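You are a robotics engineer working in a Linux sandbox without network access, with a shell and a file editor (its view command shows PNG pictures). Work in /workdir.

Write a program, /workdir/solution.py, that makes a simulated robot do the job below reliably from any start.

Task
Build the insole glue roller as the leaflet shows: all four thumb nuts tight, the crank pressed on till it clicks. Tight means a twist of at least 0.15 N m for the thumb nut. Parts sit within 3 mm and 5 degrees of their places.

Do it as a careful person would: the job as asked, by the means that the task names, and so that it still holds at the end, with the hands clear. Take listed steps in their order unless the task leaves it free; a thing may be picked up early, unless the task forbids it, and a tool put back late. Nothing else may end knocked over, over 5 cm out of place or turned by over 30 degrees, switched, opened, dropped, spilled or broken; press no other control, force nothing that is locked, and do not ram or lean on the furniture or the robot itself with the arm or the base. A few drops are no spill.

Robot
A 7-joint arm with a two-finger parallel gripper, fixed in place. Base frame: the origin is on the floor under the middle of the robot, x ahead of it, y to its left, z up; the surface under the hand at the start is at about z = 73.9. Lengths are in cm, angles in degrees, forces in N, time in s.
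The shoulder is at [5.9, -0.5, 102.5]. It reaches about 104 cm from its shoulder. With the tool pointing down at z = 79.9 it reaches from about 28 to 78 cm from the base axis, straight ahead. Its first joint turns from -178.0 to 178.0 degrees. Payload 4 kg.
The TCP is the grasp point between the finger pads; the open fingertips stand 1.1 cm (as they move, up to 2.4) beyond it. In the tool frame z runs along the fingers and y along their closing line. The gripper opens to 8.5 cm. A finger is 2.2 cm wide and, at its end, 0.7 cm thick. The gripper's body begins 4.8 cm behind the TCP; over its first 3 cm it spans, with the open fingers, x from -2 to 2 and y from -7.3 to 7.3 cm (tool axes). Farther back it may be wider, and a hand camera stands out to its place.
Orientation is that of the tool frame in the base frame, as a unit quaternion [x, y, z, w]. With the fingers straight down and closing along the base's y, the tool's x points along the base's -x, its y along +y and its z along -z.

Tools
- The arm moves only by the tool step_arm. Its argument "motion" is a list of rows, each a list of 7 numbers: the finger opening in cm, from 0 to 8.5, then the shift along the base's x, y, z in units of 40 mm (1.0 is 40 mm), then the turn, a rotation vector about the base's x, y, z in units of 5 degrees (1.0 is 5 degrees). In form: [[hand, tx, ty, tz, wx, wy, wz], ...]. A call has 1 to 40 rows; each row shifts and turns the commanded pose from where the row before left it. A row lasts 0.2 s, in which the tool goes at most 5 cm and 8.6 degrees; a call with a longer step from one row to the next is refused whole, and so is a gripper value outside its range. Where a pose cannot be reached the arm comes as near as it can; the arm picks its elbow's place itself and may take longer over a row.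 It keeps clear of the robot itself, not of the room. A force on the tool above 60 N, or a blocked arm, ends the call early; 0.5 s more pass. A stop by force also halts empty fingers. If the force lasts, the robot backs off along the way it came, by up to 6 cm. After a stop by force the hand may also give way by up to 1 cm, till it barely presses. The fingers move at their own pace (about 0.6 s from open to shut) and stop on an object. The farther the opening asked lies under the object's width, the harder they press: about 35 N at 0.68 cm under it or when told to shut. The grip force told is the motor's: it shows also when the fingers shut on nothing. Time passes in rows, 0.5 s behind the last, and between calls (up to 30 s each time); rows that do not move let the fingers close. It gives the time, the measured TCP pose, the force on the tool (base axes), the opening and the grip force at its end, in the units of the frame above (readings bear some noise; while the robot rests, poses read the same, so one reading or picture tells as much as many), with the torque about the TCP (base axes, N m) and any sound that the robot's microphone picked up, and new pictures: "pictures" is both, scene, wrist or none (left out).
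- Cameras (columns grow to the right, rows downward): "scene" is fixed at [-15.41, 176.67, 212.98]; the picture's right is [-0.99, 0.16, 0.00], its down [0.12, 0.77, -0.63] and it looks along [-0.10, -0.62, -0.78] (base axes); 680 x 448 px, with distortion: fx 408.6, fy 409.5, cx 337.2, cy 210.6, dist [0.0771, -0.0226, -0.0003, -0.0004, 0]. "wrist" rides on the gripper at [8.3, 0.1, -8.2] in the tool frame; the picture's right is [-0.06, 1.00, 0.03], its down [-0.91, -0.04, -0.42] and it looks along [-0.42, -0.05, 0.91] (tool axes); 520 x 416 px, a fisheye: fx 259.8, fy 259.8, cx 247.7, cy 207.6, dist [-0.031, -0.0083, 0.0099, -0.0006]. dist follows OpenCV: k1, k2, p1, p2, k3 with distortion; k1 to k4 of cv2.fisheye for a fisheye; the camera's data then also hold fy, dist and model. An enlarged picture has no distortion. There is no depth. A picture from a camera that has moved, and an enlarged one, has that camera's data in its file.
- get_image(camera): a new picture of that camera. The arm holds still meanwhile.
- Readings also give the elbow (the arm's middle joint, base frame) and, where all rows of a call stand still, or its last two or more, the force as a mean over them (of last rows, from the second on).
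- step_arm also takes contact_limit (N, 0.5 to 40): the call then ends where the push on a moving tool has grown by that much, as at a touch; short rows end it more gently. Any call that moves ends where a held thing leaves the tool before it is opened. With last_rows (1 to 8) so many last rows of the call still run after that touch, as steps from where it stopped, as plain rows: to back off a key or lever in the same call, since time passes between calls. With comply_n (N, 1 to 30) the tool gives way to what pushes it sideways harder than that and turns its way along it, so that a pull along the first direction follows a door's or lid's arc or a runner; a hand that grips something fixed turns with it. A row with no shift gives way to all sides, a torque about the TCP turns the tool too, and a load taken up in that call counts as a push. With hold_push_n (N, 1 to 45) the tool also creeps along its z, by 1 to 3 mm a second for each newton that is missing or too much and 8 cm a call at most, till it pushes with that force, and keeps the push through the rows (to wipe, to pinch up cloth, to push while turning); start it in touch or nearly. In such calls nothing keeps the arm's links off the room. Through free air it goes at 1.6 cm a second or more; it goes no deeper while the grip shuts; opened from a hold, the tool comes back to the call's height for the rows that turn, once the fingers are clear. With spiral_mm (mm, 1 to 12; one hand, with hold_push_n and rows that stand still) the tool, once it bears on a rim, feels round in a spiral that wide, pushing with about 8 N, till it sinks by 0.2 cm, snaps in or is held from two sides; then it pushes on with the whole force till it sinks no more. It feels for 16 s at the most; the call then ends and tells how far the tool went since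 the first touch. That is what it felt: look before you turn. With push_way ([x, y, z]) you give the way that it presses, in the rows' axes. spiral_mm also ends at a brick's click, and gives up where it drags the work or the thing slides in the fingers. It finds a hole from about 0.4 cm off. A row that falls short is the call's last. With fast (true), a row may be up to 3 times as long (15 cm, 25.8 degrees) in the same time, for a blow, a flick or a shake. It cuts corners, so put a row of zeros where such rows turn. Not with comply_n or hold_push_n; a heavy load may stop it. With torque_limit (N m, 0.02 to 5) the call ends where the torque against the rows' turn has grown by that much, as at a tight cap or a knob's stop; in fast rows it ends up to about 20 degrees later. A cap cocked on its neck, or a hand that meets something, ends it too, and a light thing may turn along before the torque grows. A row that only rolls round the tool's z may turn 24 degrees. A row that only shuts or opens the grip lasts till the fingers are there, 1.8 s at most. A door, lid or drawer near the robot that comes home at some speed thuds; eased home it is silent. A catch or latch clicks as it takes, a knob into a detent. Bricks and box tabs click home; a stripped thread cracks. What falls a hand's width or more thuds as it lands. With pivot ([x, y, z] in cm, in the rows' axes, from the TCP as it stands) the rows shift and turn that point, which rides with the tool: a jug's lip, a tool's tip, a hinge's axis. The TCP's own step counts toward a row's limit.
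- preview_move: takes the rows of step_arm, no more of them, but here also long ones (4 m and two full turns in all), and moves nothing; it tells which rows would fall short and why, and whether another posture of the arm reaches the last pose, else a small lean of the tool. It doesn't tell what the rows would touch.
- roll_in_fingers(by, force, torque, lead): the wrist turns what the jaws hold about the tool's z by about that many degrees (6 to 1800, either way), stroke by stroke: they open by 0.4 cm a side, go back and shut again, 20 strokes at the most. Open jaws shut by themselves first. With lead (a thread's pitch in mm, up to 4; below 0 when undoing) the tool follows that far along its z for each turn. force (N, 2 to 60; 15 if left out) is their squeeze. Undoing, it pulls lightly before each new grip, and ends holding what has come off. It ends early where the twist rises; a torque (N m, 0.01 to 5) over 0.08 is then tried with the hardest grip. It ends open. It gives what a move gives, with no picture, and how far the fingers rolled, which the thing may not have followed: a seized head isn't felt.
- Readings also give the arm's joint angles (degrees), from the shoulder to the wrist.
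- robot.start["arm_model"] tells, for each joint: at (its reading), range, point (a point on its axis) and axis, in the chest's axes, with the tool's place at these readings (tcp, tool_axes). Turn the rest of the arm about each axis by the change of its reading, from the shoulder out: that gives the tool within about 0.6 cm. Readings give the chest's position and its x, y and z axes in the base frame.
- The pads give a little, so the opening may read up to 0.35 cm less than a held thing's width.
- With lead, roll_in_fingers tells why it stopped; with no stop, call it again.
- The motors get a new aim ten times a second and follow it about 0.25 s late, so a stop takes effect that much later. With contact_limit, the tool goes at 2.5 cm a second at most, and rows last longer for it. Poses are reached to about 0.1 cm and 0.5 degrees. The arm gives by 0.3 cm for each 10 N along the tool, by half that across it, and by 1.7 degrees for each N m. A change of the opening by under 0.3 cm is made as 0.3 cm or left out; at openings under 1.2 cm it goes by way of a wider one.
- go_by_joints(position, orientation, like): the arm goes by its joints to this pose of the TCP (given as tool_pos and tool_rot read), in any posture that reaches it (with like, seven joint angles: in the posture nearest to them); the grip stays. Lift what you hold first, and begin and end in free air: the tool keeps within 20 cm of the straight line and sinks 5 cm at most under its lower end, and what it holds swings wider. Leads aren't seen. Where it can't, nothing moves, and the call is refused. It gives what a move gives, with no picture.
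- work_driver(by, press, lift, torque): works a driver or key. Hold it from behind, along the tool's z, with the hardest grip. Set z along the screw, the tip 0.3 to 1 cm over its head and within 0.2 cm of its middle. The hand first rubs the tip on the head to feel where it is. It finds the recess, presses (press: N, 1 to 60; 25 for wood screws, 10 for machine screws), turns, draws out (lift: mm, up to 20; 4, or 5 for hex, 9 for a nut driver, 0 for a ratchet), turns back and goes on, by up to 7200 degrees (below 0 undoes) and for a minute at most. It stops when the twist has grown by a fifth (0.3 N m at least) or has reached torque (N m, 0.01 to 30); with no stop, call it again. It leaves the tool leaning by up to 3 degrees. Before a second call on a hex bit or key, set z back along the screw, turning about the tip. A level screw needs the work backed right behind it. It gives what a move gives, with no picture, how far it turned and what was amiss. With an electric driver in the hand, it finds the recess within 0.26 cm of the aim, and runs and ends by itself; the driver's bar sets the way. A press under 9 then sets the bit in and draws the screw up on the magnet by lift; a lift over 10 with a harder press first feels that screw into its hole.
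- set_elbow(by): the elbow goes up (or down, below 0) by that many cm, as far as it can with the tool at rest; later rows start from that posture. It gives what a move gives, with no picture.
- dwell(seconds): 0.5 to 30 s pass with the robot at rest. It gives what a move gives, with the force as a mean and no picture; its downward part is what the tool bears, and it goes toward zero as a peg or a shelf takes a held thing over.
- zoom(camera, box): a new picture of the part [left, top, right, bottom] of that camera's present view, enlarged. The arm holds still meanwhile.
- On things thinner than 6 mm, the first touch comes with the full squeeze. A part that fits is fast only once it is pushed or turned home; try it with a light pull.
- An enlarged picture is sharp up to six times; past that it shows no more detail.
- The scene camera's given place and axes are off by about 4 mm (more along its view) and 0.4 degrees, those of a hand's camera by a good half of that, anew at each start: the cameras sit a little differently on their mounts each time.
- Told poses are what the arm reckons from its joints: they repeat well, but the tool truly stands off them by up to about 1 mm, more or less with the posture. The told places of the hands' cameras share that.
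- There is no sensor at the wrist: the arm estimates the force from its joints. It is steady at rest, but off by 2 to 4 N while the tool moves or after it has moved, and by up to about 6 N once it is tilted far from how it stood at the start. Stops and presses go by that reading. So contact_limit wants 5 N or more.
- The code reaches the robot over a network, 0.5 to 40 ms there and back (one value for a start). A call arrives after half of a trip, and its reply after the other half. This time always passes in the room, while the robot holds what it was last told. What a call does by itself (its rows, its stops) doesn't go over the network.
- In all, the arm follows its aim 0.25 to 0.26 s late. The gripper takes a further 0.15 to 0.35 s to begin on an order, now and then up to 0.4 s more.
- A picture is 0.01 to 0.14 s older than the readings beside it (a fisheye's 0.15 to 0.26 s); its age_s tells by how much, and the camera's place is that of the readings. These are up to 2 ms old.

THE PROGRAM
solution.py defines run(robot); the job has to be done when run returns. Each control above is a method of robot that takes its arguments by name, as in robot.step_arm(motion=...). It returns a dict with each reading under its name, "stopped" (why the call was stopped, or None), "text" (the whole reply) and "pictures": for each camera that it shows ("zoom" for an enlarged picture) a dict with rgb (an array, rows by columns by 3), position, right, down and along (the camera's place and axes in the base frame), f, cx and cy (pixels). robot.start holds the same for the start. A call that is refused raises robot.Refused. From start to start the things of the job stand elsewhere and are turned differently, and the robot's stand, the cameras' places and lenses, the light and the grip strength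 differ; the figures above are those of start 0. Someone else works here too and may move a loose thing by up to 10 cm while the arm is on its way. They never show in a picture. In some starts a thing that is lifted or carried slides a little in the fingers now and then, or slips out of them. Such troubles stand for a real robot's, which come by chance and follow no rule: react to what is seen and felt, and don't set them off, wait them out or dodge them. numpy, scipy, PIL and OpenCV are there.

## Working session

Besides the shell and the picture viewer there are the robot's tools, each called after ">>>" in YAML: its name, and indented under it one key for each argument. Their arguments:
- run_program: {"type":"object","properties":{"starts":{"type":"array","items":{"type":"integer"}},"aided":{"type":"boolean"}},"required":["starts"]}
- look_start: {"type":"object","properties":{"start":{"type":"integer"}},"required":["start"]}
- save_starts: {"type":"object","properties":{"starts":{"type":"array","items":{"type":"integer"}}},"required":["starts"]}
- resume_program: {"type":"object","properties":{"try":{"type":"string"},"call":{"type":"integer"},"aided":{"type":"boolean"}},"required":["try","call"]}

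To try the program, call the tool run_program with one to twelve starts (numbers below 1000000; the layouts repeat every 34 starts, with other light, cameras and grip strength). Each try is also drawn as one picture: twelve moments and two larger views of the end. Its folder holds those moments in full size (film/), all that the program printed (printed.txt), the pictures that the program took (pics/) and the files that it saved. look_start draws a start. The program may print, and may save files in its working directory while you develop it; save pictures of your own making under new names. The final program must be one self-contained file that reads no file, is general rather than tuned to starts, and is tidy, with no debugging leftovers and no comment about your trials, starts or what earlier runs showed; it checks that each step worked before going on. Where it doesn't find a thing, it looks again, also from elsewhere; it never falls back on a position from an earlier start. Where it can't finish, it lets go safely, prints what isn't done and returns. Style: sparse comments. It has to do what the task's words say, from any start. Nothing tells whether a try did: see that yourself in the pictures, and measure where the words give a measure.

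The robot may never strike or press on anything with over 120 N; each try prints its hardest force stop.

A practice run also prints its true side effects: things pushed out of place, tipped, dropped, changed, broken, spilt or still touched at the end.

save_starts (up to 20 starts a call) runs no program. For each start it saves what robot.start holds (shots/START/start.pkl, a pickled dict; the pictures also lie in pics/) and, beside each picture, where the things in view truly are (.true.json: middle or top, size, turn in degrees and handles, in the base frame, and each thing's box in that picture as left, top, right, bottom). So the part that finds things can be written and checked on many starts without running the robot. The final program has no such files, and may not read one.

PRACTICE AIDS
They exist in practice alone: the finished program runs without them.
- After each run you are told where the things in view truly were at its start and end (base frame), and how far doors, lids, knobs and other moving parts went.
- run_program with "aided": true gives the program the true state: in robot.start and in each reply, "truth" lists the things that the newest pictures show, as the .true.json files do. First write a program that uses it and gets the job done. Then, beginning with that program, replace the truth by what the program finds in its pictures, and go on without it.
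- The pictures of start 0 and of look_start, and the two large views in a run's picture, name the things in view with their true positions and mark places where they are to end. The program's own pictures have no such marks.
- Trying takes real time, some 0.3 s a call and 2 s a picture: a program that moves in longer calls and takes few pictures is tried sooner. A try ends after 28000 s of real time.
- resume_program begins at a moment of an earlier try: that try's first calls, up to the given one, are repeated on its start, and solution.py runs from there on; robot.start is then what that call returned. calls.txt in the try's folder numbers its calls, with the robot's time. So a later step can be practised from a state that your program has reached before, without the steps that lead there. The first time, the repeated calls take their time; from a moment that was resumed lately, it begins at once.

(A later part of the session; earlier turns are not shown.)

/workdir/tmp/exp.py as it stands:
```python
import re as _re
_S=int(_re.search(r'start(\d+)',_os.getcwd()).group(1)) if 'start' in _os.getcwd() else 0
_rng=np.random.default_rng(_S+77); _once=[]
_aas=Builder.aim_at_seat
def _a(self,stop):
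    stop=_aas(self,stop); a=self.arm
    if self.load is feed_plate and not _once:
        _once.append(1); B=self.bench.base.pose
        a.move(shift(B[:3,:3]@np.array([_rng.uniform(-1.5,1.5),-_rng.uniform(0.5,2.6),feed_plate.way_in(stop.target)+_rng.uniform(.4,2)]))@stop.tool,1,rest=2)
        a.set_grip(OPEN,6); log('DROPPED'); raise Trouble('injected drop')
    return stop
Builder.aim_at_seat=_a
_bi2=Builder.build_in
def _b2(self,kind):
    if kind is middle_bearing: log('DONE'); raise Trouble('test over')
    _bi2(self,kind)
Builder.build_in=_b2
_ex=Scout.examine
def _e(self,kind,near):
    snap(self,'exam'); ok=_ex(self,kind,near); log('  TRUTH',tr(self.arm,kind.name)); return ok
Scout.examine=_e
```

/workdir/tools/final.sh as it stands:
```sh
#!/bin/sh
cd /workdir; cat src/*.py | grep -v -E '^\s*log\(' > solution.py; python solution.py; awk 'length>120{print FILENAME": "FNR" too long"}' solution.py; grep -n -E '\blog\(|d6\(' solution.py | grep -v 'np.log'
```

>>> run_program:
  starts: [5032,3402,3439,3476,3513,3550,3587,3624]
  aided: true

```text
start 5032: the program ran to its end; ended at 602 s after 265 calls; force stops 0; side effects: none; picture: runs/037_start5032/film.png
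truly, at the start (base frame, cm): glue roller base middle [56.6, -3.3, 81.7], turned -176.0 degrees; glue trough middle [40.8, 12.4, 75.0], turned -51.0 degrees; bottom bearing middle [34.2, 0.0, 75.5], turned 177.0 degrees; bottom bearing middle [46.5, -46.6, 75.5], turned 95.0 degrees; ribbed roller middle [56.7, 27.4, 76.9], turned 176.0 degrees; feed plate middle [42.0, -2.6, 76.9], turned -90.0 degrees; middle bearing middle [77.7, -25.2, 76.1], turned -19.0 degrees; middle bearing middle [45.4, -19.9, 76.1], turned 43.0 degrees; rubber roller middle [64.5, 28.0, 76.9], turned -4.0 degrees; bearing cover middle [57.0, -39.4, 74.7], turned -131.0 degrees; bearing cover middle [52.3, -19.0, 74.7], turned -16.0 degrees; buffer sleeve middle [65.1, -27.8, 74.9], turned 56.0 degrees; buffer sleeve middle [72.8, -14.9, 74.9], turned 66.0 degrees; buffer sleeve middle [40.8, -26.3, 74.9], turned -174.0 degrees; top bridge middle [42.5, 31.1, 74.4], turned -139.0 degrees; thumb nut middle [62.2, -16.4, 74.6], turned 90.0 degrees
truly, at the end (base frame, cm): glue roller base middle [56.6, -3.3, 81.7], turned -176.0 degrees; glue trough middle [56.7, -4.8, 76.6], turned 4.0 degrees; bottom bearing middle [48.8, -5.3, 77.1], turned -176.0 degrees; bottom bearing middle [64.4, -4.3, 77.1], turned 4.0 degrees; ribbed roller middle [55.5, -4.9, 78.6], turned 94.0 degrees; feed plate middle [56.3, 0.3, 78.5], turned -176.0 degrees; middle bearing middle [77.7, -25.2, 76.1], turned -19.0 degrees; middle bearing middle [45.4, -19.9, 76.1], turned 43.0 degrees; rubber roller middle [64.5, 28.0, 76.9], turned -4.0 degrees; bearing cover middle [57.0, -39.4, 74.7], turned -131.0 degrees; bearing cover middle [52.3, -19.0, 74.7], turned -16.0 degrees; buffer sleeve middle [65.1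, -27.8, 74.9], turned 56.0 degrees; buffer sleeve middle [72.8, -14.9, 74.9], turned 66.0 degrees; buffer sleeve middle [40.8, -26.3, 74.9], turned -174.0 degrees; buffer sleeve middle [71.5, -40.9, 74.9], turned 152.0 degrees; top bridge middle [42.5, 31.1, 74.4], turned -139.0 degrees
Stopped, because test over. Not built in: 2 x middle bearing, 1 x rubber roller, 2 x bearing cover, 4 x buffer sleeve, 1 x top bridge, 4 x thumb nut, 1 x crank.

start 3402: the program ran to its end; ended at 522 s after 233 calls; force stops 0; side effects: none; picture: runs/037_start3402/film.png
truly, at the start (base frame, cm): glue roller base middle [27.2, 53.0, 81.1], turned -50.0 degrees; glue trough middle [9.8, 43.8, 74.3], turned -46.0 degrees; bottom bearing middle [49.7, 23.6, 74.8], turned 174.0 degrees; bottom bearing middle [46.4, 45.0, 74.8], turned 153.0 degrees; ribbed roller middle [7.4, 65.4, 76.2], turned -126.0 degrees; feed plate middle [36.1, 64.6, 76.3], turned 136.0 degrees; middle bearing middle [68.0, 24.5, 75.5], turned 174.0 degrees; middle bearing middle [41.3, 34.8, 75.5], turned -24.0 degrees; rubber roller middle [11.1, 72.4, 76.2], turned 54.0 degrees; bearing cover middle [61.1, 39.9, 74.0], turned -22.0 degrees; bearing cover middle [22.1, 31.7, 74.0], turned -126.0 degrees; buffer sleeve middle [56.4, 42.5, 74.2], turned -113.0 degrees; buffer sleeve middle [44.7, 30.5, 74.2], turned -168.0 degrees; buffer sleeve middle [58.6, 48.7, 74.2], turned 136.0 degrees; buffer sleeve middle [42.2, 28.3, 74.2], turned 88.0 degrees; top bridge middle [-8.2, 61.8, 73.7], turned -50.0 degrees
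truly, at the end (base frame, cm): glue roller base middle [27.2, 53.0, 81.1], turned -50.0 degrees; glue trough middle [28.3, 54.0, 75.9], turned -50.0 degrees; bottom bearing middle [23.2, 60.0, 76.4], turned 130.0 degrees; bottom bearing middle [33.3, 48.1, 76.4], turned 130.0 degrees; ribbed roller middle [29.0, 53.1, 78.0], turned -140.0 degrees; feed plate middle [24.4, 50.6, 77.9], turned -50.0 degrees; middle bearing middle [68.0, 24.5, 75.5], turned 174.0 degrees; middle bearing middle [41.3, 34.8, 75.5], turned -24.0 degrees; rubber roller middle [11.1, 72.4, 76.2], turned 54.0 degrees; bearing cover middle [61.1, 39.9, 74.0], turned -22.0 degrees; bearing cover middle [22.1, 31.7, 74.0], turned -126.0 degrees; buffer sleeve middle [44.7, 30.5, 74.2], turned -168.0 degrees; buffer sleeve middle [42.2, 28.3, 74.2], turned 88.0 degrees; top bridge middle [-8.2, 61.8, 73.7], turned -50.0 degrees; thumb nut middle [45.9, 56.4, 74.0], turned 140.0 degrees; thumb nut middle [68.2, 35.2, 74.0], turned 104.0 degrees
Stopped, because test over. Not built in: 2 x middle bearing, 1 x rubber roller, 2 x bearing cover, 4 x buffer sleeve, 1 x top bridge, 4 x thumb nut, 1 x crank.

start 3439: the program ran to its end; ended at 714 s after 284 calls; force stops 0; side effects: none; picture: runs/037_start3439/film.png
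truly, at the start (base frame, cm): glue roller base middle [52.3, -0.5, 82.0], turned -68.0 degrees; glue trough middle [39.9, 11.3, 75.2], turned -140.0 degrees; bottom bearing middle [46.6, -29.5, 75.7], turned 98.0 degrees; bottom bearing middle [66.9, -39.5, 75.7], turned -33.0 degrees; ribbed roller middle [48.0, 25.1, 77.1], turned -168.0 degrees; feed plate middle [38.4, -2.9, 77.2], turned -60.0 degrees; middle bearing middle [71.3, -20.3, 76.4], turned 55.0 degrees; middle bearing middle [39.5, -15.8, 76.4], turned -99.0 degrees; rubber roller middle [55.5, 27.8, 77.1], turned 12.0 degrees; bearing cover middle [74.3, -31.2, 75.0], turned 87.0 degrees; bearing cover middle [50.9, -43.0, 75.0], turned 64.0 degrees; buffer sleeve middle [73.6, -3.8, 75.1], turned 98.0 degrees; buffer sleeve middle [57.2, 14.4, 75.1], turned 74.0 degrees; buffer sleeve middle [68.2, 4.6, 75.1], turned -136.0 degrees; buffer sleeve middle [69.4, -3.0, 75.1], turned 29.0 degrees; top bridge middle [34.0, 24.0, 74.7], turned -131.0 degrees
truly, at the end (base frame, cm): glue roller base middle [52.3, -0.5, 82.0], turned -68.0 degrees; glue trough middle [53.7, 0.0, 76.8], turned 111.0 degrees; bottom bearing middle [56.5, -7.2, 77.3], turned 112.0 degrees; bottom bearing middle [50.8, 7.3, 77.3], turned 111.0 degrees; ribbed roller middle [54.1, -1.0, 78.9], turned -158.0 degrees; feed plate middle [48.9, -1.9, 78.8], turned -68.0 degrees; middle bearing middle [71.3, -20.3, 76.4], turned 55.0 degrees; middle bearing middle [39.5, -15.8, 76.4], turned -99.0 degrees; rubber roller middle [55.5, 27.8, 77.1], turned 12.0 degrees; bearing cover middle [74.3, -31.2, 75.0], turned 87.0 degrees; bearing cover middle [50.9, -43.0, 75.0], turned 64.0 degrees; buffer sleeve middle [73.6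, -3.8, 75.1], turned 98.0 degrees; buffer sleeve middle [57.2, 14.4, 75.1], turned 74.0 degrees; buffer sleeve middle [68.2, 4.6, 75.1], turned -136.0 degrees; buffer sleeve middle [69.4, -3.0, 75.1], turned 29.0 degrees; top bridge middle [34.0, 24.0, 74.7], turned -131.0 degrees
Stopped, because test over. Not built in: 2 x middle bearing, 1 x rubber roller, 2 x bearing cover, 4 x buffer sleeve, 1 x top bridge, 4 x thumb nut, 1 x crank.

start 3476: the program ran to its end; ended at 489 s after 217 calls; force stops 0; side effects: none; picture: runs/037_start3476/film.png
truly, at the start (base frame, cm): glue roller base middle [41.4, -30.0, 81.4], turned -116.0 degrees; glue trough middle [36.0, -10.8, 74.7], turned 138.0 degrees; bottom bearing middle [28.6, -46.1, 75.2], turned -24.0 degrees; bottom bearing middle [26.1, -70.2, 75.2], turned 117.0 degrees; ribbed roller middle [53.4, -7.9, 76.6], turned 148.0 degrees; feed plate middle [11.9, -46.2, 76.6], turned -112.0 degrees; middle bearing middle [29.1, -18.4, 75.8], turned -50.0 degrees; middle bearing middle [45.8, -64.8, 75.8], turned -45.0 degrees; rubber roller middle [60.6, -11.2, 76.6], turned -32.0 degrees; bearing cover middle [6.0, -45.1, 74.4], turned 156.0 degrees; bearing cover middle [2.5, -58.1, 74.4], turned -23.0 degrees; buffer sleeve middle [25.9, -30.6, 74.6], turned 151.0 degrees; buffer sleeve middle [47.3, -40.3, 74.6], turned 107.0 degrees; buffer sleeve middle [10.6, -66.1, 74.6], turned 10.0 degrees; buffer sleeve middle [49.4, -44.1, 74.6], turned -14.0 degrees; top bridge middle [43.2, 3.9, 74.1], turned 80.0 degrees
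truly, at the end (base frame, cm): glue roller base middle [41.4, -30.0, 81.4], turned -116.0 degrees; glue trough middle [42.7, -30.7, 76.3], turned 64.0 degrees; bottom bearing middle [39.4, -37.7, 76.8], turned 65.0 degrees; bottom bearing middle [46.1, -23.6, 76.8], turned -116.0 degrees; ribbed roller middle [42.3, -31.7, 78.3], turned 154.0 degrees; feed plate middle [38.1, -28.4, 78.2], turned -116.0 degrees; middle bearing middle [29.1, -18.4, 75.8], turned -50.0 degrees; middle bearing middle [45.8, -64.8, 75.8], turned -45.0 degrees; rubber roller middle [60.6, -11.2, 76.6], turned -32.0 degrees; bearing cover middle [6.0, -45.1, 74.4], turned 156.0 degrees; bearing cover middle [2.5, -58.1, 74.4], turned -23.0 degrees; buffer sleeve middle [24.1, -30.0, 74.4], turned 61.0 degrees; buffer sleeve middle [47.3, -40.3, 74.6], turned 107.0 degrees; buffer sleeve middle [49.4, -44.1, 74.6], turned -14.0 degrees; top bridge middle [43.2, 3.9, 74.1], turned 80.0 degrees; thumb nut middle [30.1, -39.5, 74.3], turned -21.0 degrees
Stopped, because test over. Not built in: 2 x middle bearing, 1 x rubber roller, 2 x bearing cover, 4 x buffer sleeve, 1 x top bridge, 4 x thumb nut, 1 x crank.

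start 3513: the program ran to its end; ended at 13517 s after 5490 calls; force stops 0; side effects: gr shelf on the floor; picture: runs/037_start3513/film.png
truly, at the start (base frame, cm): glue roller base middle [56.4, 14.3, 82.3], turned -43.0 degrees; glue trough middle [39.2, 27.2, 75.6], turned -70.0 degrees; bottom bearing middle [52.3, -18.4, 76.1], turned -154.0 degrees; bottom bearing middle [35.7, -27.3, 76.1], turned 44.0 degrees; ribbed roller middle [49.3, 39.2, 77.5], turned -178.0 degrees; feed plate middle [36.3, -3.4, 77.5], turned -76.0 degrees; middle bearing middle [36.1, 13.0, 76.7], turned 148.0 degrees; middle bearing middle [70.0, -19.2, 76.7], turned 55.0 degrees; rubber roller middle [57.0, 40.5, 77.5], turned 2.0 degrees; bearing cover middle [34.5, -19.2, 75.3], turned 137.0 degrees; bearing cover middle [57.9, -15.0, 75.3], turned 154.0 degrees; buffer sleeve middle [75.9, -15.7, 75.5], turned -82.0 degrees; buffer sleeve middle [59.0, -22.4, 75.5], turned -66.0 degrees; buffer sleeve middle [54.3, -2.3, 75.5], turned -15.0 degrees; buffer sleeve middle [51.4, -8.6, 75.5], turned 114.0 degrees; top bridge middle [34.4, 51.5, 75.0], turned -73.0 degrees
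truly, at the end (base frame, cm): glue roller base middle [56.4, 14.3, 82.3], turned -43.0 degrees; glue trough middle [57.4, 15.4, 77.2], turned -43.0 degrees; bottom bearing middle [63.1, 10.0, 77.7], turned -43.0 degrees; bottom bearing middle [51.7, 20.7, 77.7], turned 136.0 degrees; ribbed roller middle [58.2, 14.6, 79.2], turned -134.0 degrees; feed plate middle [62.3, -15.1, 3.1], turned -82.0 degrees; middle bearing middle [36.1, 13.0, 76.7], turned 148.0 degrees; middle bearing middle [70.0, -19.2, 76.7], turned 55.0 degrees; rubber roller middle [57.0, 40.5, 77.5], turned 2.0 degrees; bearing cover middle [34.5, -19.2, 75.3], turned 137.0 degrees; bearing cover middle [57.9, -15.0, 75.3], turned 154.0 degrees; buffer sleeve middle [75.9, -15.7, 75.5], turned -82.0 degrees; buffer sleeve middle [59.0, -22.4, 75.5], turned -66.0 degrees; buffer sleeve middle [54.3, -2.3, 75.5], turned -15.0 degrees; buffer sleeve middle [51.4, -8.6, 75.5], turned 114.0 degrees; top bridge middle [34.4, 51.5, 75.0], turned -73.0 degrees
Stopped, because the feed plate does not go on. Not built in: 1 x feed plate, 2 x middle bearing, 1 x rubber roller, 2 x bearing cover, 4 x buffer sleeve, 1 x top bridge, 4 x thumb nut, 1 x crank.

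start 3550: the program ran to its end; ended at 698 s after 290 calls; force stops 0; side effects: none; picture: runs/037_start3550/film.png
truly, at the start (base frame, cm): glue roller base middle [40.1, 45.1, 82.3], turned 143.0 degrees; glue trough middle [26.3, 39.4, 75.6], turned -49.0 degrees; bottom bearing middle [55.9, 48.3, 76.1], turned -112.0 degrees; bottom bearing middle [64.1, 39.8, 76.1], turned -42.0 degrees; ribbed roller middle [20.4, 62.2, 77.5], turned -133.0 degrees; feed plate middle [36.0, 25.1, 77.5], turned -50.0 degrees; middle bearing middle [47.3, 22.2, 76.7], turned -23.0 degrees; middle bearing middle [78.3, 34.8, 76.7], turned -59.0 degrees; rubber roller middle [24.9, 68.7, 77.5], turned 47.0 degrees; bearing cover middle [79.9, 19.6, 75.3], turned 91.0 degrees; bearing cover middle [53.7, 17.2, 75.3], turned 129.0 degrees; buffer sleeve middle [48.3, 11.7, 75.5], turned 167.0 degrees; buffer sleeve middle [46.8, 52.3, 75.5], turned -75.0 degrees; buffer sleeve middle [69.3, 30.0, 75.5], turned -148.0 degrees; buffer sleeve middle [53.2, 33.7, 75.5], turned 15.0 degrees; top bridge middle [13.9, 49.4, 75.0], turned -145.0 degrees
truly, at the end (base frame, cm): glue roller base middle [40.1, 45.1, 82.3], turned 143.0 degrees; glue trough middle [39.2, 44.1, 77.2], turned -37.0 degrees; bottom bearing middle [32.9, 48.7, 77.7], turned -37.0 degrees; bottom bearing middle [45.4, 39.3, 77.7], turned -37.0 degrees; ribbed roller middle [38.2, 44.7, 79.2], turned 53.0 degrees; feed plate middle [42.3, 48.1, 79.1], turned 143.0 degrees; middle bearing middle [47.3, 22.2, 76.7], turned -23.0 degrees; middle bearing middle [78.3, 34.8, 76.7], turned -59.0 degrees; rubber roller middle [24.9, 68.7, 77.5], turned 47.0 degrees; bearing cover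 middle [79.9, 19.6, 75.3], turned 91.0 degrees; bearing cover middle [53.7, 17.2, 75.3], turned 129.0 degrees; buffer sleeve middle [48.3, 11.7, 75.5], turned 167.0 degrees; buffer sleeve middle [57.9, 40.0, 75.5], turned -90.0 degrees; buffer sleeve middle [69.3, 30.0, 75.5], turned -148.0 degrees; buffer sleeve middle [53.2, 33.7, 75.5], turned 15.0 degrees; top bridge middle [13.9, 49.4, 75.0], turned -145.0 degrees
Stopped, because test over. Not built in: 2 x middle bearing, 1 x rubber roller, 2 x bearing cover, 4 x buffer sleeve, 1 x top bridge, 4 x thumb nut, 1 x crank.

start 3587: the program ran to its end; ended at 499 s after 224 calls; force stops 0; side effects: none; picture: runs/037_start3587/film.png
truly, at the start (base frame, cm): glue roller base middle [49.6, 39.4, 81.2], turned -100.0 degrees; glue trough middle [32.7, 34.0, 74.5], turned 108.0 degrees; bottom bearing middle [47.0, 7.2, 75.0], turned 125.0 degrees; bottom bearing middle [61.2, 17.0, 75.0], turned 5.0 degrees; ribbed roller middle [34.1, 57.7, 76.4], turned -145.0 degrees; feed plate middle [42.5, 16.2, 76.4], turned 130.0 degrees; middle bearing middle [84.1, 6.5, 75.6], turned 140.0 degrees; middle bearing middle [84.5, 14.1, 75.6], turned 84.0 degrees; rubber roller middle [39.9, 63.1, 76.4], turned 35.0 degrees; bearing cover middle [71.4, 18.2, 74.2], turned -18.0 degrees; bearing cover middle [73.9, 32.7, 74.2], turned -54.0 degrees; buffer sleeve middle [55.5, 20.8, 74.4], turned 17.0 degrees; buffer sleeve middle [73.7, 0.5, 74.4], turned -29.0 degrees; buffer sleeve middle [70.6, -12.5, 74.4], turned -82.0 degrees; top bridge middle [26.7, 44.9, 73.9], turned -138.0 degrees; thumb nut middle [60.2, 3.0, 74.1], turned -22.0 degrees
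truly, at the end (base frame, cm): glue roller base middle [49.6, 39.4, 81.2], turned -100.0 degrees; glue trough middle [51.1, 39.1, 76.1], turned 80.0 degrees; bottom bearing middle [52.4, 46.8, 76.6], turned 80.0 degrees; bottom bearing middle [49.7, 31.4, 76.6], turned -100.0 degrees; ribbed roller middle [50.8, 37.9, 78.1], turned 170.0 degrees; feed plate middle [46.0, 40.0, 78.0], turned -100.0 degrees; middle bearing middle [84.1, 6.5, 75.6], turned 140.0 degrees; middle bearing middle [84.5, 14.1, 75.6], turned 84.0 degrees; rubber roller middle [39.9, 63.1, 76.4], turned 35.0 degrees; bearing cover middle [71.4, 18.2, 74.2], turned -18.0 degrees; bearing cover middle [73.9, 32.7, 74.2], turned -54.0 degrees; buffer sleeve middle [86.2, 23.3, 74.4], turned 176.0 degrees; buffer sleeve middle [55.5, 20.8, 74.4], turned 17.0 degrees; buffer sleeve middle [73.7, 0.5, 74.4], turned -29.0 degrees; top bridge middle [26.7, 44.9, 73.9], turned -138.0 degrees; thumb nut middle [62.0, 52.7, 74.1], turned 22.0 degrees
Stopped, because test over. Not built in: 2 x middle bearing, 1 x rubber roller, 2 x bearing cover, 4 x buffer sleeve, 1 x top bridge, 4 x thumb nut, 1 x crank.

start 3624: the program ran to its end; ended at 591 s after 277 calls; force stops 0; side effects: none; picture: runs/037_start3624/film.png
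truly, at the start (base frame, cm): glue roller base middle [47.4, 31.4, 81.2], turned -66.0 degrees; glue trough middle [33.8, 24.3, 74.5], turned -133.0 degrees; bottom bearing middle [75.1, 1.6, 75.0], turned -39.0 degrees; bottom bearing middle [65.5, 13.9, 75.0], turned -108.0 degrees; ribbed roller middle [33.9, 50.4, 76.4], turned -145.0 degrees; feed plate middle [39.9, 14.7, 76.5], turned -41.0 degrees; middle bearing middle [45.4, 0.7, 75.6], turned -163.0 degrees; middle bearing middle [53.0, 11.7, 75.6], turned 122.0 degrees; rubber roller middle [39.7, 55.7, 76.4], turned 35.0 degrees; bearing cover middle [58.0, 3.4, 74.2], turned -152.0 degrees; bearing cover middle [56.0, -6.0, 74.2], turned -165.0 degrees; buffer sleeve middle [54.7, 38.1, 74.4], turned -85.0 degrees; buffer sleeve middle [60.5, 19.5, 74.4], turned -153.0 degrees; buffer sleeve middle [62.6, -16.5, 74.4], turned 12.0 degrees; top bridge middle [25.9, 39.9, 73.9], turned -65.0 degrees; thumb nut middle [86.4, 11.6, 74.2], turned -19.0 degrees
truly, at the end (base frame, cm): glue roller base middle [47.4, 31.4, 81.2], turned -66.0 degrees; glue trough middle [48.7, 32.1, 76.1], turned -66.0 degrees; bottom bearing middle [45.5, 39.1, 76.6], turned -66.0 degrees; bottom bearing middle [51.9, 24.9, 76.6], turned -66.0 degrees; ribbed roller middle [49.2, 31.1, 78.2], turned -156.0 degrees; feed plate middle [44.0, 29.9, 78.1], turned -66.0 degrees; middle bearing middle [45.4, 0.7, 75.6], turned -163.0 degrees; middle bearing middle [53.0, 11.7, 75.6], turned 122.0 degrees; rubber roller middle [39.7, 55.7, 76.4], turned 35.0 degrees; bearing cover middle [58.0, 3.4, 74.2], turned -152.0 degrees; bearing cover middle [56.0, -6.0, 74.2], turned -165.0 degrees; buffer sleeve middle [88.0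, 19.4, 74.4], turned 70.0 degrees; buffer sleeve middle [54.7, 38.1, 74.4], turned -85.0 degrees; buffer sleeve middle [60.5, 19.5, 74.4], turned -153.0 degrees; top bridge middle [25.9, 39.9, 73.9], turned -65.0 degrees; thumb nut middle [86.4, 11.6, 74.2], turned -19.0 degrees
Stopped, because test over. Not built in: 2 x middle bearing, 1 x rubber roller, 2 x bearing cover, 4 x buffer sleeve, 1 x top bridge, 4 x thumb nut, 1 x crank.
```

```bash
cd /workdir; for d in runs/037_*; do echo "== $d"; sed -n '/DROPPED/,$p' $d/log.txt | grep -v -E "identify|BASE" | cut -c1-170 | head -34; done
```

```text
== runs/037_start3402
[138] DROPPED
[138] TROUBLE injected drop
[167]   examined feed plate [19.99 45.98 75.89] 4 [19.93 45.94 75.89] 90.0 0.8
[168]   TRUTH [([19.9, 45.9, 75.9], -46.0, 90)]
[168] feed plate RELAY cost 9.7 1.56 2.3 w 0.18 tilt 30.0 60.0 drop 0
[175] TROUBLE the hand met something on its way to the feed plate
[193]   examined feed plate [19.96 45.96 75.89] 4 [19.92 45.98 75.89] 90.0 0.79
[194]   TRUTH [([19.9, 45.9, 75.9], -46.0, 90)]
[194] feed plate RELAY cost 9.7 1.65 2.18 w 0.18 tilt 30.0 60.0 drop 0
[203]   inhand [ 0.02  0.   -0.05] [ 0.43  0.   -0.14] [0.95 0.89] 0.2 34.9
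[205]   inhand [-0.3   0.08  0.21] [-0.71 -0.88  0.07] [0.73 0.88] 0.2 35.1
[205]   SLID [-0.25 -0.    0.17] -0.0
[210] feed plate direct cost 0.0 0.27 1.52 w 5.28 tilt 0.0 0.0 drop 0.3
[219]   inhand [0.05 0.04 0.19] [ 0.39 -0.57 -0.13] [0.92 0.84] 5.28 32.1
[221]   inhand [ 0.03 -0.02  0.16] [ 0.96 -0.59  0.17] [0.93 0.86] 5.28 31.9
[224]   left 0.47 want 0.3 entry 2.7 [ 2.1 -2.3  0.8]
[229]   seen [ 0.01 -0.    0.03  0.02] [1.02 0.97]
[229] DONE
== runs/037_start3439
[158] DROPPED
[158] TROUBLE injected drop
[186]   examined feed plate [44.02 -4.45 77.24] 4 [43.41 -4.68 76.86] 90.0 0.66
[187]   TRUTH [([43.4, -4.7, 76.8], -68.0, 90)]
[187] feed plate RELAY cost 9.7 3.94 2.27 w 0.18 tilt 30.0 60.0 drop 0
[194] TROUBLE the hand met something on its way to the feed plate
[209]   examined feed plate [43.44 -4.72 76.86] 4 [43.4  -4.68 76.86] 90.0 0.72
[210]   TRUTH [([43.4, -4.7, 76.8], -68.0, 90)]
[210] feed plate RELAY cost 9.7 5.8 2.04 w 0.18 tilt 30.0 60.0 drop 0
[219] TROUBLE the hand met something on its way to the feed plate
[236]   examined feed plate [43.46 -4.67 76.86] 4 [43.41 -4.68 76.86] 90.0 0.7
[237]   TRUTH [([43.4, -4.7, 76.8], -68.0, 90)]
[237] feed plate RELAY cost 9.7 6.36 2.33 w 0.18 tilt 30.0 60.0 drop 0
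[249]   inhand [-0.06  0.06 -0.05] [ 0.38  0.04 -0.08] [0.93 0.88] 0.2 30.0
[254]   inhand [-0.46  0.07  0.33] [-1.09 -1.53  0.17] [0.66 0.89] 0.2 30.2
[254]   SLID [-0.37 -0.    0.32] -0.0
[259] feed plate direct cost 0.0 1.31 1.57 w 5.28 tilt 0.0 0.0 drop 0.3
[270]   inhand [-0.04  0.    0.06] [-0.47 -0.45 -0.09] [0.96 0.9 ] 5.28 21.6
[272]   inhand [-0.04  0.01  0.03] [-0.77 -0.39 -0.11] [0.93 0.87] 5.28 21.4
[275]   left 0.34 want 0.3 entry 2.7 [-5.   0.6 -0.6]
[280]   seen [-0.03 -0.    0.06  0.12] [0.98 0.93]
[280] DONE
== runs/037_start3476
[147] DROPPED
[147] TROUBLE injected drop
[176]   examined feed plate [ 31.99 -27.02  76.31] 4 [ 31.96 -27.01  76.31] 90.0 0.74
[177]   TRUTH [([31.9, -27.0, 76.2], -115.0, 90)]
[177] feed plate RELAY cost 10.4 8.09 2.29 w 0.18 tilt 30.73 60.0 drop 0
[187]   inhand [-0.18 -0.05  0.38] [ 0.64  2.29 -0.2 ] [0.75 0.68] 0.2 31.3
[189]   inhand [0.25 0.1  0.32] [-0.83 -0.05  0.27] [0.42 0.44] 0.2 31.1
[194] feed plate direct cost 0.0 0.21 2.59 w 5.28 tilt 0.0 0.0 drop 0.3
[203]   inhand [0.03 0.02 0.29] [-0.01  0.15 -0.07] [0.94 0.88] 5.29 35.9
[205]   inhand [-0.01  0.03  0.3 ] [ 0.22  0.2  -0.05] [0.94 0.88] 5.29 36.2
[208]   left 0.4 want 0.3 entry 2.7 [-0.3 -0.9  0.2]
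[213]   seen [-0.02  0.   -0.02 -0.06] [1.   0.95]
[213] DONE
== runs/037_start3513
== runs/037_start3550
[146] DROPPED
[146] TROUBLE injected drop
[176]   examined feed plate [46.88 56.89 77.56] 4 [47.15 57.23 77.84] 113.95 0.75
[177]   TRUTH [([47.2, 57.3, 77.9], 145.0, 114)]
[177] feed plate RELAY cost 2.9 3.02 0.59 w 1.8 tilt 15.0 15.0 drop 0
[186]   inhand [-1.03 -0.02  0.89] [  0.01 -23.64   0.02] [0.57 0.77] 1.63 4.7
[188]   inhand [-0.17 -0.01  0.28] [-0.05 -0.76 -0.  ] [1.03 0.96] 1.63 5.4
[188]   SLID [ 0.   -0.    0.59] -0.0
[193] feed plate RELAY cost 0.8 1.27 0.2 w 2.4 tilt 0.0 0.0 drop 0
[213]   examined feed plate [45.57 55.02 77.18] 4 [45.59 54.98 77.18] 90.0 0.81
[214]   TRUTH [([45.6, 55.0, 77.1], 145.0, 90)]
[214] feed plate RELAY cost 13.0 1.56 2.21 w 0.29 tilt 30.0 60.0 drop 0
[223]   inhand [-0.1  -0.03  0.12] [-0.06  0.07 -0.14] [0.82 0.75] 0.3 28.7
[226]   inhand [-0.11  0.    0.09] [-0.18  0.02 -0.01] [0.87 0.82] 0.3 29.9
[231] feed plate direct cost 1.0 2.44 3.22 w 5.28 tilt 60.0 30.0 drop 0.6
[250]   examined feed plate [65.93 -1.92 77.18] 4 [65.91 -1.93 77.18] 90.0 0.74
[251]   TRUTH [([65.9, -1.9, 77.1], -101.0, 90)]
[251] feed plate RELAY cost 9.4 2.41 1.04 w 0.18 tilt 60.0 30.0 drop 0
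[260]   inhand [ 0.05 -0.04  0.02] [ 0.4  -0.28 -0.  ] [0.8  0.72] 0.18 28.7
[262]   inhand [-0.03 -0.05  0.05] [-0.2  -1.41 -0.2 ] [0.23 0.22] 0.22 27.8
[267] feed plate direct cost 0.0 0.22 1.85 w 5.28 tilt 0.0 0.0 drop 0.3
[276]   inhand [-0.   -0.01  0.15] [-1.36 -0.5  -0.04] [0.91 0.8 ] 5.29 33.2
[278]   inhand [ 0.03 -0.02  0.25] [-1.18  0.3  -0.13] [0.79 0.84] 5.29 32.8
[278]   SLID [ 0.02 -0.    0.12] 0.0
[281]   left 0.5 want 0.3 entry 2.7 [ 0.6 -2.9  1.8]
[286]   seen [-0.06  0.04 -0.01 -0.36] [1.02 0.97]
[286] DONE
== runs/037_start3587
[153] DROPPED
[153] TROUBLE injected drop
[184]   examined feed plate [45.34 38.55 81.82] 4 [45.36 38.44 77.85] 1.78 0.77
[185]   TRUTH [([45.4, 38.6, 78.0], -104.0, 0)]
[185] feed plate RELAY cost 6.97 0.49 0.45 w 0.18 tilt 6.88 8.0 drop 0
[194]   inhand [ 0.11 -0.04  0.05] [ 0.95  5.36 -0.05] [0.72 0.65] 0.19 27.8
[196]   inhand [ 0.88 -0.03  0.54] [-0.12 29.87 -0.18] [0.21 0.22] 0.25 28.6
[201] feed plate direct cost 0.0 0.4 1.53 w 5.28 tilt 0.0 0.0 drop 0.3
[210]   inhand [-0.02 -0.07  0.36] [ 1.64  1.   -0.03] [0.91 0.88] 5.27 26.8
[212]   inhand [ 0.02 -0.08  0.09] [-0.33  0.37 -0.06] [0.8 0.8] 5.27 27.4
[212]   SLID [ 0.02  0.   -0.24] 0.0
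[215]   left 0.72 want 0.3 entry 2.7 [-0.2 -0.6  5.5]
[220]   seen [ 0.01 -0.    0.03 -0.13] [1.02 0.97]
[220] DONE
== runs/037_start3624
[162] DROPPED
[162] TROUBLE injected drop
[193]   examined feed plate [35.34 27.9  76.14] 4 [35.48 27.87 76.54] 89.95 0.81
[194]   TRUTH [([35.4, 27.8, 76.6], -75.0, 90)]
[194] feed plate RELAY cost 12.5 1.39 1.78 w 0.29 tilt 39.84 45.0 drop 0
[203]   inhand [ 0.07 -0.05 -0.12] [ 0.15 -0.21  0.1 ] [0.89 0.83] 0.28 34.4
[205]   inhand [ 0.07 -0.03 -0.13] [ 0.11 -0.37  0.21] [0.91 0.85] 0.28 34.3
[210] feed plate RELAY cost 1.5 2.12 1.94 w 5.28 tilt 45.0 45.0 drop 0
[234]   examined feed plate [71.54 15.72 76.14] 4 [71.54 15.81 76.14] 90.0 0.75
[235]   TRUTH [([71.4, 15.8, 76.1], -145.0, 90)]
[235] feed plate RELAY cost 9.7 1.28 2.45 w 0.18 tilt 30.0 60.0 drop 0
[245]   inhand [0.09 0.06 0.02] [-0.43 -0.84 -0.44] [0.78 0.77] 0.2 33.1
[248]   inhand [-0.12  0.11  1.1 ] [-3.27  2.62  0.21] [0.59 0.68] 0.2 33.1
[248]   SLID [-0.06  0.    0.71] 2.62
[253] feed plate direct cost 0.0 0.3 1.7 w 5.28 tilt 0.0 0.0 drop 0.3
[263]   inhand [-0.03 -0.01  0.29] [-0.32  0.21 -0.15] [0.92 0.78] 5.28 23.2
[265]   inhand [0.06 0.02 0.27] [-0.9   1.93 -0.26] [0.85 0.79] 5.28 23.0
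[268]   left 0.37 want 0.3 entry 2.7 [1.6 1.9 0.9]
[273]   seen [ 0.    0.04 -0.02  0.14] [1.   0.95]
[273] DONE
== runs/037_start5032
[196] DROPPED
[196] TROUBLE injected drop
[224]   examined feed plate [56.11  6.85 76.67] 4 [56.06  6.93 76.67] 90.0 0.74
[225]   TRUTH [([56.0, 6.9, 76.5], -177.0, 90)]
[225] feed plate RELAY cost 9.7 1.14 2.36 w 0.18 tilt 30.0 60.0 drop 0
[234]   inhand [-0.15  0.03  0.09] [ 0.24  0.17 -0.11] [0.94 0.87] 0.21 33.0
[236]   inhand [-0.89  0.05  0.74] [-2.87 -2.31  0.47] [0.42 0.91] 0.23 33.1
[236]   SLID [-0.62 -0.    0.65] -2.31
[241] feed plate direct cost 0.0 2.07 1.41 w 5.28 tilt 0.0 0.0 drop 0.3
[251]   inhand [-0.02 -0.02  0.3 ] [1.83 0.79 0.2 ] [0.87 0.83] 5.31 26.9
[253]   inhand [-0.1   0.02  0.36] [1.83 0.15 0.06] [0.73 0.78] 5.31 27.7
[256]   left 0.41 want 0.3 entry 2.7 [-0.8  0.3  0.3]
[261]   seen [ 0.01  0.05 -0.11 -0.02] [0.91 0.86]
[261] DONE
```

```bash
cd /workdir; grep -v -E "identify|BASE|TRUTH" runs/037_start3513/log.txt | sed -n '45,110p' | cut -c1-170; wc -l runs/037_start3513/log.txt; grep -c TROUBLE runs/037_start3513/log.txt; grep -E "TROUBLE|SHOVE|RELAY|direct" runs/037_start3513/log.txt | tail -32 | cut -c1-150
```

```text
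[284]   examined feed plate [57.75 35.49 76.18] 4 [63.71 49.79 96.66] 71.41 0.0
[299]   examined feed plate [56.21  8.36 82.9 ] 4 [55.27 11.25 81.46] 11.29 0.0
[314]   examined feed plate [62.62 16.05 82.9 ] 4 [59.26 14.29 82.99] 12.85 0.0
[331]   examined feed plate [59.39 23.63 82.91] 4 [56.93 17.82 80.61] 96.43 0.41
[346]   examined feed plate [38.02 11.83 76.18] 4 [55.26 11.62 94.77] 73.54 0.0
[365]   examined feed plate [52.01 19.87 82.92] 4 [56.   17.   82.84] 90.67 0.0
[380]   examined feed plate [36.19 53.03 76.18] 4 [34.19 48.43 77.44] 87.01 0.0
[395]   examined feed plate [25.47 41.45 76.18] 4 [32.05 32.95 97.77] 3.83 0.0
[413]   examined feed plate [56.25  3.12 82.92] 4 [53.29 14.57 82.7 ] 128.77 0.0
[428]   examined feed plate [71.27  4.57 76.18] 4 [ 75.1    5.39 103.1 ] 79.68 0.0
[444]   examined feed plate [87.23 -4.49 76.18] 2 [ 82.48  -1.56 103.26] 163.59 0.0
[460]   examined feed plate [66.75  4.01 82.92] 4 [62.3  10.67 82.19] 84.69 0.0
[477]   examined feed plate [71.81 13.04 76.18] 4 [54.97 19.27 93.1 ] 87.44 0.0
[494]   examined feed plate [60.85 41.15 76.18] 4 [57.61 40.75 77.65] 94.21 0.0
[515]   examined feed plate [51.48 33.52 76.18] 4 [ 54.54  24.37 101.47] 39.02 0.33
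[536]   examined feed plate [ 28.   -19.68  76.17] 4 [ 30.3  -18.63  76.35] 77.52 0.0
[551]   examined feed plate [ 36.59 -20.95  76.17] 4 [ 28.92 -17.75  76.17] 63.95 0.0
[568]   examined feed plate [ 58.7  -32.18  76.18] 4 [ 68.98 -33.36  96.55] 107.43 0.0
[586]   examined feed plate [ 60.12 -18.59  76.17] 4 [ 51.94 -10.38  97.9 ] 138.67 0.0
[622]   examined feed plate [41.79 72.39 76.18] 4 [50.59 65.8  97.02] 132.06 0.0
[638]   examined feed plate [52.36 49.92 76.18] 4 [60.91 57.04 96.91] 76.34 0.0
[654]   examined feed plate [32.93 49.17 76.18] 4 [34.03 48.11 77.45] 80.13 0.0
[667]   examined feed plate [25.01 30.83 76.18] 2 [29.75 28.63 97.63] 125.52 0.42
[668] TROUBLE no feed plate is to be seen
[687]   examined feed plate [35.5  44.4  76.18] 4 [34.19 48.1  77.14] 90.0 0.0
[702]   examined feed plate [44.85 22.3  82.89] 4 [51.39 21.69 79.96] 116.66 0.0
[717]   examined feed plate [35.44 16.09 76.18] 4 [40.11 24.85 95.14] 108.41 0.0
[736]   examined feed plate [57.33 34.63 76.18] 4 [57.59 39.68 77.14] 90.0 0.0
[752]   examined feed plate [56.29  8.34 82.9 ] 4 [56.71 13.48 81.63] 63.1 0.0
[768]   examined feed plate [62.67 15.87 82.9 ] 4 [59.45 14.6  82.3 ] 13.89 0.0
[785]   examined feed plate [59.69 23.25 82.89] 4 [58.36 16.38 79.5 ] 109.04 0.52
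[799]   examined feed plate [38.07 11.8  76.18] 4 [ 35.5   15.66 101.23] 88.61 0.0
[816]   examined feed plate [52.47 19.58 82.92] 4 [54.9  17.49 82.96] 79.17 0.0
[831]   examined feed plate [36.13 53.01 76.18] 4 [33.84 50.42 78.02] 86.23 0.0
[847]   examined feed plate [56.24  3.13 82.94] 4 [56.11 13.03 86.63] 158.01 0.0
[863]   examined feed plate [ 68.04 -20.23  76.19] 4 [ 61.57 -17.37  94.19] 42.99 0.0
[879]   examined feed plate [88.27 -4.1  76.18] 2 [ 92.75 -10.51 103.62] 20.88 0.0
[895]   examined feed plate [66.79  4.06 82.92] 4 [60.51  8.76 80.7 ] 62.31 0.0
[912]   examined feed plate [71.86 13.66 76.18] 4 [ 73.77  14.31 103.67] 149.57 0.0
[930]   examined feed plate [60.65 42.2  76.17] 4 [71.45 47.11 96.83] 101.26 0.0
[944]   examined feed plate [85.69 38.24 76.17] 2 [80.98 38.36 92.72] 102.24 0.39
[963]   examined feed plate [66.47 12.41 82.9 ] 4 [70.48  9.51 82.54] 44.2 0.0
[978]   examined feed plate [51.45 33.75 76.18] 4 [ 57.98  36.49 102.15] 63.82 0.0
[999]   examined feed plate [ 28.15 -24.    76.18] 4 [ 35.86 -19.47  83.71] 78.75 0.0
[1013]   examined feed plate [ 36.11 -21.2   76.18] 4 [ 48.08 -21.5   82.08] 95.49 0.0
[1033]   examined feed plate [74.47 -5.31 76.18] 4 [ 82.03  -9.95 103.2 ] 69.27 0.0
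[1049]   examined feed plate [ 48.23 -27.68  76.18] 4 [ 54.57 -38.26  97.04] 146.59 0.0
[1067]   examined feed plate [ 60.15 -18.44  76.17] 4 [ 57.94 -14.07  97.66] 79.73 0.0
[1086]   examined feed plate [71.86 21.48 76.17] 4 [ 75.82  19.29 100.95] 58.54 0.0
[1104]   examined feed plate [72.8  31.15 80.5 ] 4 [ 77.03  27.88 105.3 ] 52.17 0.0
[1121]   examined feed plate [71.8  33.84 80.5 ] 4 [ 77.07  30.58 104.73] 59.12 0.0
[1139]   examined feed plate [70.88 20.39 76.18] 4 [ 77.39  17.24 104.68] 57.14 0.0
[1154]   examined feed plate [60.4  22.14 82.89] 4 [59.21 16.58 80.14] 24.82 0.0
[1170]   examined feed plate [45.02 17.05 82.89] 4 [54.27 17.51 84.46] 91.54 0.0
[1189]   examined feed plate [67.33 16.98 82.9 ] 4 [62.66 12.7  81.55] 12.96 0.0
[1204]   examined feed plate [54.99 27.55 82.9 ] 4 [57.74 18.79 83.48] 68.59 0.0
[1219]   examined feed plate [56.38  8.34 82.9 ] 4 [63.28 12.98 88.67] 47.39 0.0
[1236]   examined feed plate [37.87 12.01 76.18] 4 [39.69 22.06 98.  ] 117.31 0.0
[1257]   examined feed plate [70.01 28.92 76.18] 4 [ 78.    29.48 100.14] 28.99 0.0
[1272]   examined feed plate [36.16 52.97 76.18] 4 [33.52 50.93 77.6 ] 86.99 0.0
[1290]   examined feed plate [71.22  6.41 76.18] 4 [65.88 10.5  80.49] 48.63 0.0
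[1306]   examined feed plate [56.18  3.13 82.89] 4 [56.34 12.75 84.71] 87.21 0.0
[1322]   examined feed plate [ 68.18 -20.19  76.18] 4 [ 60.86 -18.91 101.13] 143.53 0.0
[1341]   examined feed plate [83.8  -0.46 76.18] 4 [ 74.07   5.88 102.76] 63.71 0.0
[1356]   examined feed plate [66.58  3.82 82.9 ] 4 [69.69 10.15 83.96] 69.88 0.0
[1374]   examined feed plate [60.57 38.12 76.18] 4 [ 54.66  39.76 100.86] 72.77 0.0
831 runs/037_start3513/log.txt
3
[40] glue trough direct cost 0.0 0.33 0.58 w 5.8 tilt 0.0 0.0 drop 0
[48] TROUBLE the glue trough is not in the fingers
[68] glue trough direct cost 0.0 0.18 0.6 w 5.8 tilt 0.0 0.0 drop 0
[87] bottom bearing direct cost 0.2 0.27 1.54 w 1.78 tilt 0.0 0.0 drop 0.3
[106] bottom bearing direct cost 0.9 0.99 1.03 w 1.78 tilt 0.0 0.0 drop 0
[125] ribbed roller direct cost 0.0 0.19 0.91 w 4.38 tilt 0.0 0.0 drop 0
[144] feed plate direct cost 0.0 0.53 1.63 w 5.28 tilt 0.0 0.0 drop 0.3
[154] TROUBLE stopped in row 17: the held thing left the tool; the commanded pose is now the measured one
[185] feed plate RELAY cost 11.0 1.58 2.69 w 0.26 tilt 30.0 60.0 drop 0
[201] feed plate RELAY cost 2.0 2.21 2.25 w 5.28 tilt 30.0 60.0 drop 0
[204] feed plate RELAY cost 2.0 2.07 2.26 w 5.28 tilt 30.0 60.0 drop 0
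[221] feed plate direct cost 0.0 0.37 1.55 w 5.28 tilt 0.0 0.0 drop 0.3
[668] TROUBLE no feed plate is to be seen
```

```bash
cd /workdir; : > tmp/exp.py; sh tools/final.sh; grep -c -E "log\(|injected|test over" solution.py; awk -F'[][]' '$2>=144 && $2<=270' runs/037_start3513/log.txt | cut -c1-170; awk '$1>=205 && $1<=240' runs/037_start3513/trace.txt | cut -c1-260; awk -F'[][]' '$2>=668' runs/037_start3513/log.txt | grep -E "identify.*feed plate|examined.* 0\.[6-9][0-9]*$" | head -30 | cut -c1-150
```

```text
2
[144]   seen [ 0.03 -0.01  0.03 -0.1 ] [0.89 0.84]
[144] SNAP 313.7
[144] feed plate direct cost 0.0 0.53 1.63 w 5.28 tilt 0.0 0.0 drop 0.3
[153]   inhand [-0.06 -0.06  0.1 ] [ 1.82 -0.07  0.31] [0.93 0.87] 5.31 27.1
[154] TROUBLE stopped in row 17: the held thing left the tool; the commanded pose is now the measured one
[168]   BASE [-0.  0. -0.] [-0.    0.01 -0.04] [-0.    0.01 -0.04] [0.85 0.81 0.81]
[171]   identify [45.87 -1.92] [('feed plate', 0.94)]  5.12
[184]   examined feed plate [44.8  -1.92 77.52] 4 [44.79 -1.89 77.52] 180.0 0.86
[185]   TRUTH [([44.8, -1.9, 77.5], -37.0, 180)]
[185] feed plate RELAY cost 11.0 1.58 2.69 w 0.26 tilt 30.0 60.0 drop 0
[194]   inhand [-0.05 -0.02  0.  ] [ 0.32 -0.05 -0.19] [0.95 0.95] 0.26 30.3
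[196]   inhand [-0.21 -0.    0.15] [ 0.11 -2.5  -0.29] [0.98 0.92] 0.26 30.2
[196]   SLID [-0.07 -0.    0.08] -2.44
[201] feed plate RELAY cost 2.0 2.21 2.25 w 5.28 tilt 30.0 60.0 drop 0
[204] feed plate RELAY cost 2.0 2.07 2.26 w 5.28 tilt 30.0 60.0 drop 0
[213]   inhand [-0.08 -0.05  0.41] [ 0.39  0.88 -0.06] [0.81 0.9 ] 5.35 27.6
[216]   inhand [-0.14 -0.    0.39] [ 0.2  -0.28 -0.06] [0.95 0.9 ] 5.35 27.5
[221] feed plate direct cost 0.0 0.37 1.55 w 5.28 tilt 0.0 0.0 drop 0.3
[241]   examined feed plate [ 68.42 -21.7   76.17] 4 [ 60.7  -21.01  97.47] 37.42 0.11
[242]   TRUTH [([62.3, -15.1, 3.1], -82.0, 90)]
[256]   examined feed plate [ 47.12 -28.26  76.17] 4 [ 44.72 -26.66  99.1 ] 33.61 0.0
[257]   TRUTH [([62.3, -15.1, 3.1], -82.0, 90)]
[268]   TRUTH [([62.3, -15.1, 3.1], -82.0, 90)]
205 step_arm 9 {} 469.8 [64.87, -1.93, 93.47] [-1.5, 0.9, -1.0] [0.1, -0.28, 0.21] 8.51 0.1 [0.6, 63.9, -37.3, 34.6, 52.5, 110.7, 41.3] mean force: [-1.33, 0.85, -0.95]
207 step_arm 9 {} 472.3 [64.91, -1.95, 83.99] [-1.4, -0.5, 0.4] [0.26, -0.24, 0.23] 8.51 0.1 [-1.4, 69.2, -38.2, 42.5, 53.5, 101.3, 34.2] mean force: [-2.11, -1.27, 0.11]
209 step_arm 5 {} 473.9 [64.86, -1.99, 84.57] [-0.6, -0.7, -2.7] [0.08, -0.13, 0.05] 6.53 0.0 [-1.3, 69.4, -37.9, 40.6, 52.7, 102.9, 33.4] mean force: [-0.82, -0.86, -2.65]
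210 step_arm 15 {'contact_limit': 8} 477.4 [64.94, -2.0, 81.71] [-0.8, -1.2, 0.5] [0.54, -0.29, 0.4] 6.53 0.1 [-1.3, 71.3, -37.2, 41.6, 52.7, 100.2, 32.3] 
211 step_arm 4 {} 479.2 [64.95, -2.0, 81.72] [-0.7, -1.2, 0.4] [0.51, -0.3, 0.41] 5.35 27.3 [-1.3, 71.3, -37.2, 41.6, 52.7, 100.3, 32.3] mean force: [-0.79, -1.22, 0.39]
212 step_arm 4 {} 480.5 [64.95, -1.99, 81.72] [-0.6, -1.2, 0.3] [0.52, -0.29, 0.42] 5.35 27.6 [-1.3, 71.3, -37.2, 41.6, 52.7, 100.2, 32.3] mean force: [-0.62, -1.22, 0.36]
214 step_arm 40 {} 489.3 [49.96, -43.73, 85.27] [0.2, 0.7, -1.8] [0.35, -0.3, 0.33] 5.35 27.8 [-20.4, 51.2, 1.3, 101.8, 93.2, 52.8, -148.4] 
215 step_arm 4 {} 490.6 [49.96, -43.78, 83.32] [-0.1, 0.3, -1.0] [0.31, -0.25, 0.35] 5.35 27.5 [-20.2, 53.6, 1.7, 101.6, 94.8, 52.6, -151.3] mean force: [-0.25, 0.28, -0.93]
217 step_arm 3 {} 491.9 [50.05, -43.77, 82.41] [-1.3, 0.4, -0.9] [0.34, -0.27, 0.5] 5.35 27.4 [-20.1, 54.8, 1.9, 101.2, 95.4, 52.6, -152.4] 
218 step_arm 13 {'contact_limit': 6} 495.0 [49.97, -43.8, 80.29] [-2.2, -0.9, 3.6] [0.55, -0.19, 0.65] 5.31 27.0 [-19.8, 57.5, 2.2, 100.8, 96.8, 52.7, -155.3] 
219 step_arm 5 {} 497.4 [49.98, -43.79, 80.29] [-1.4, -1.4, 0.6] [0.52, -0.26, 0.69] 6.37 0.3 [-19.8, 57.5, 2.3, 100.9, 96.9, 52.7, -155.3] mean force: [-1.49, -1.43, 0.63]
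220 step_arm 5 {} 498.9 [49.97, -43.8, 81.55] [-1.7, -0.8, -1.1] [0.31, -0.43, 0.48] 6.37 0.0 [-19.9, 55.9, 2.2, 101.2, 96.0, 52.6, -153.7] 
221 step_arm 9 {} 501.2 [50.0, -43.77, 93.78] [0.7, -1.5, -2.2] [0.1, -0.2, 0.24] 6.37 0.1 [-20.7, 41.2, 0.9, 100.7, 85.4, 53.3, -134.7] heard: thud, thud
222 step_arm 38 {} 509.8 [49.97, -44.95, 92.93] [-0.6, -0.5, 0.3] [0.29, 0.02, 0.18] 8.51 0.1 [-63.2, 58.6, -54.3, 49.9, 44.2, 87.6, 114.7] mean force: [-0.5, -0.57, 0.18]
225 step_arm 27 {} 516.1 [46.21, -41.97, 106.44] [0.6, -0.7, 0.6] [0.23, 0.1, 0.27] 8.51 0.1 [-66.8, 28.4, -34.5, 73.5, 19.9, 65.1, -13.3] mean force: [0.7, -0.54, 0.61]
228 preview_move 25 {} None None None None None None None every row is in reach
229 step_arm 25 {} 521.9 [60.71, -22.44, 97.14] [-0.3, -2.5, 2.2] [0.45, 0.01, 0.23] 8.51 0.0 [-31.4, 34.5, -8.5, 74.5, -3.3, 60.6, -143.0] mean force: [-0.18, -2.35, 2.11]
232 step_arm 15 {} 525.5 [65.26, -28.77, 97.06] [-0.4, -0.7, 1.7] [0.11, 0.02, 0.0] 8.51 0.1 [-35.7, 59.0, -18.6, 27.1, 3.1, 96.7, -83.0] mean force: [-0.07, -0.8, 1.67]
235 step_arm 32 {} 532.5 [71.61, -14.62, 97.04] [-0.9, -1.4, 0.8] [0.39, -0.33, 0.4] 8.51 0.1 [-9.9, 64.0, -24.0, 16.7, 34.7, 103.9, 76.5] mean force: [-0.85, -1.37, 0.75]
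238 preview_move 15 {} None None None None None None None every row is in reach
239 step_arm 15 {} 536.2 [63.81, -15.38, 97.11] [1.4, -0.1, 0.0] [0.26, 0.16, 0.33] 8.51 0.0 [-32.6, 41.8, -42.9, 71.6, 39.6, 70.2, 118.4] mean force: [1.22, 0.0, -0.09]
[1090]   identify [70.92 28.73] [('feed plate', 0.55)]  2.16
[1108]   identify [71.23 20.19] [('feed plate', 0.55)]  3.75
[1505]   identify [71.04 28.88] [('feed plate', 0.57)]  3.97
[1739]   identify [89.1  -4.31] [('feed plate', 0.66)]  11.14
[1872]   identify [71.46 29.45] [('feed plate', 0.55)]  3.15
[2008]   identify [71.3  28.53] [('feed plate', 0.56)]  2.85
[2225]   identify [71.65 10.99] [('feed plate', 0.6)]  7.91
[2459]   identify [89.19 -4.32] [('feed plate', 0.65)]  9.04
[2707]   identify [89.09 -4.24] [('feed plate', 0.65)]  7.94
[2842]   identify [71.26 27.6 ] [('feed plate', 0.53)]  2.86
[2977]   identify [71.32 29.56] [('feed plate', 0.53)]  2.81
[3111]   identify [71.35 29.09] [('feed plate', 0.53)]  2.58
[3489]   identify [71.01 28.89] [('feed plate', 0.62)]  3.8
[3642]   identify [71.35 29.62] [('feed plate', 0.57)]  2.6
[3760]   identify [71.34 28.63] [('feed plate', 0.53)]  2.46
[3881]   identify [71.35 29.29] [('feed plate', 0.54)]  2.59
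[4278]   identify [71.11 29.08] [('feed plate', 0.58)]  1.95
[4295]   identify [71.33 22.4 ] [('feed plate', 0.52)]  2.91
[4703]   identify [71.05 29.04] [('feed plate', 0.58)]  2.4
[4822]   identify [71.57 29.3 ] [('feed plate', 0.53)]  3.11
[4956]   identify [71.46 29.47] [('feed plate', 0.53)]  2.72
[5335]   identify [71.05 28.89] [('feed plate', 0.57)]  3.99
[5471]   identify [71.4  28.97] [('feed plate', 0.54)]  2.88
```

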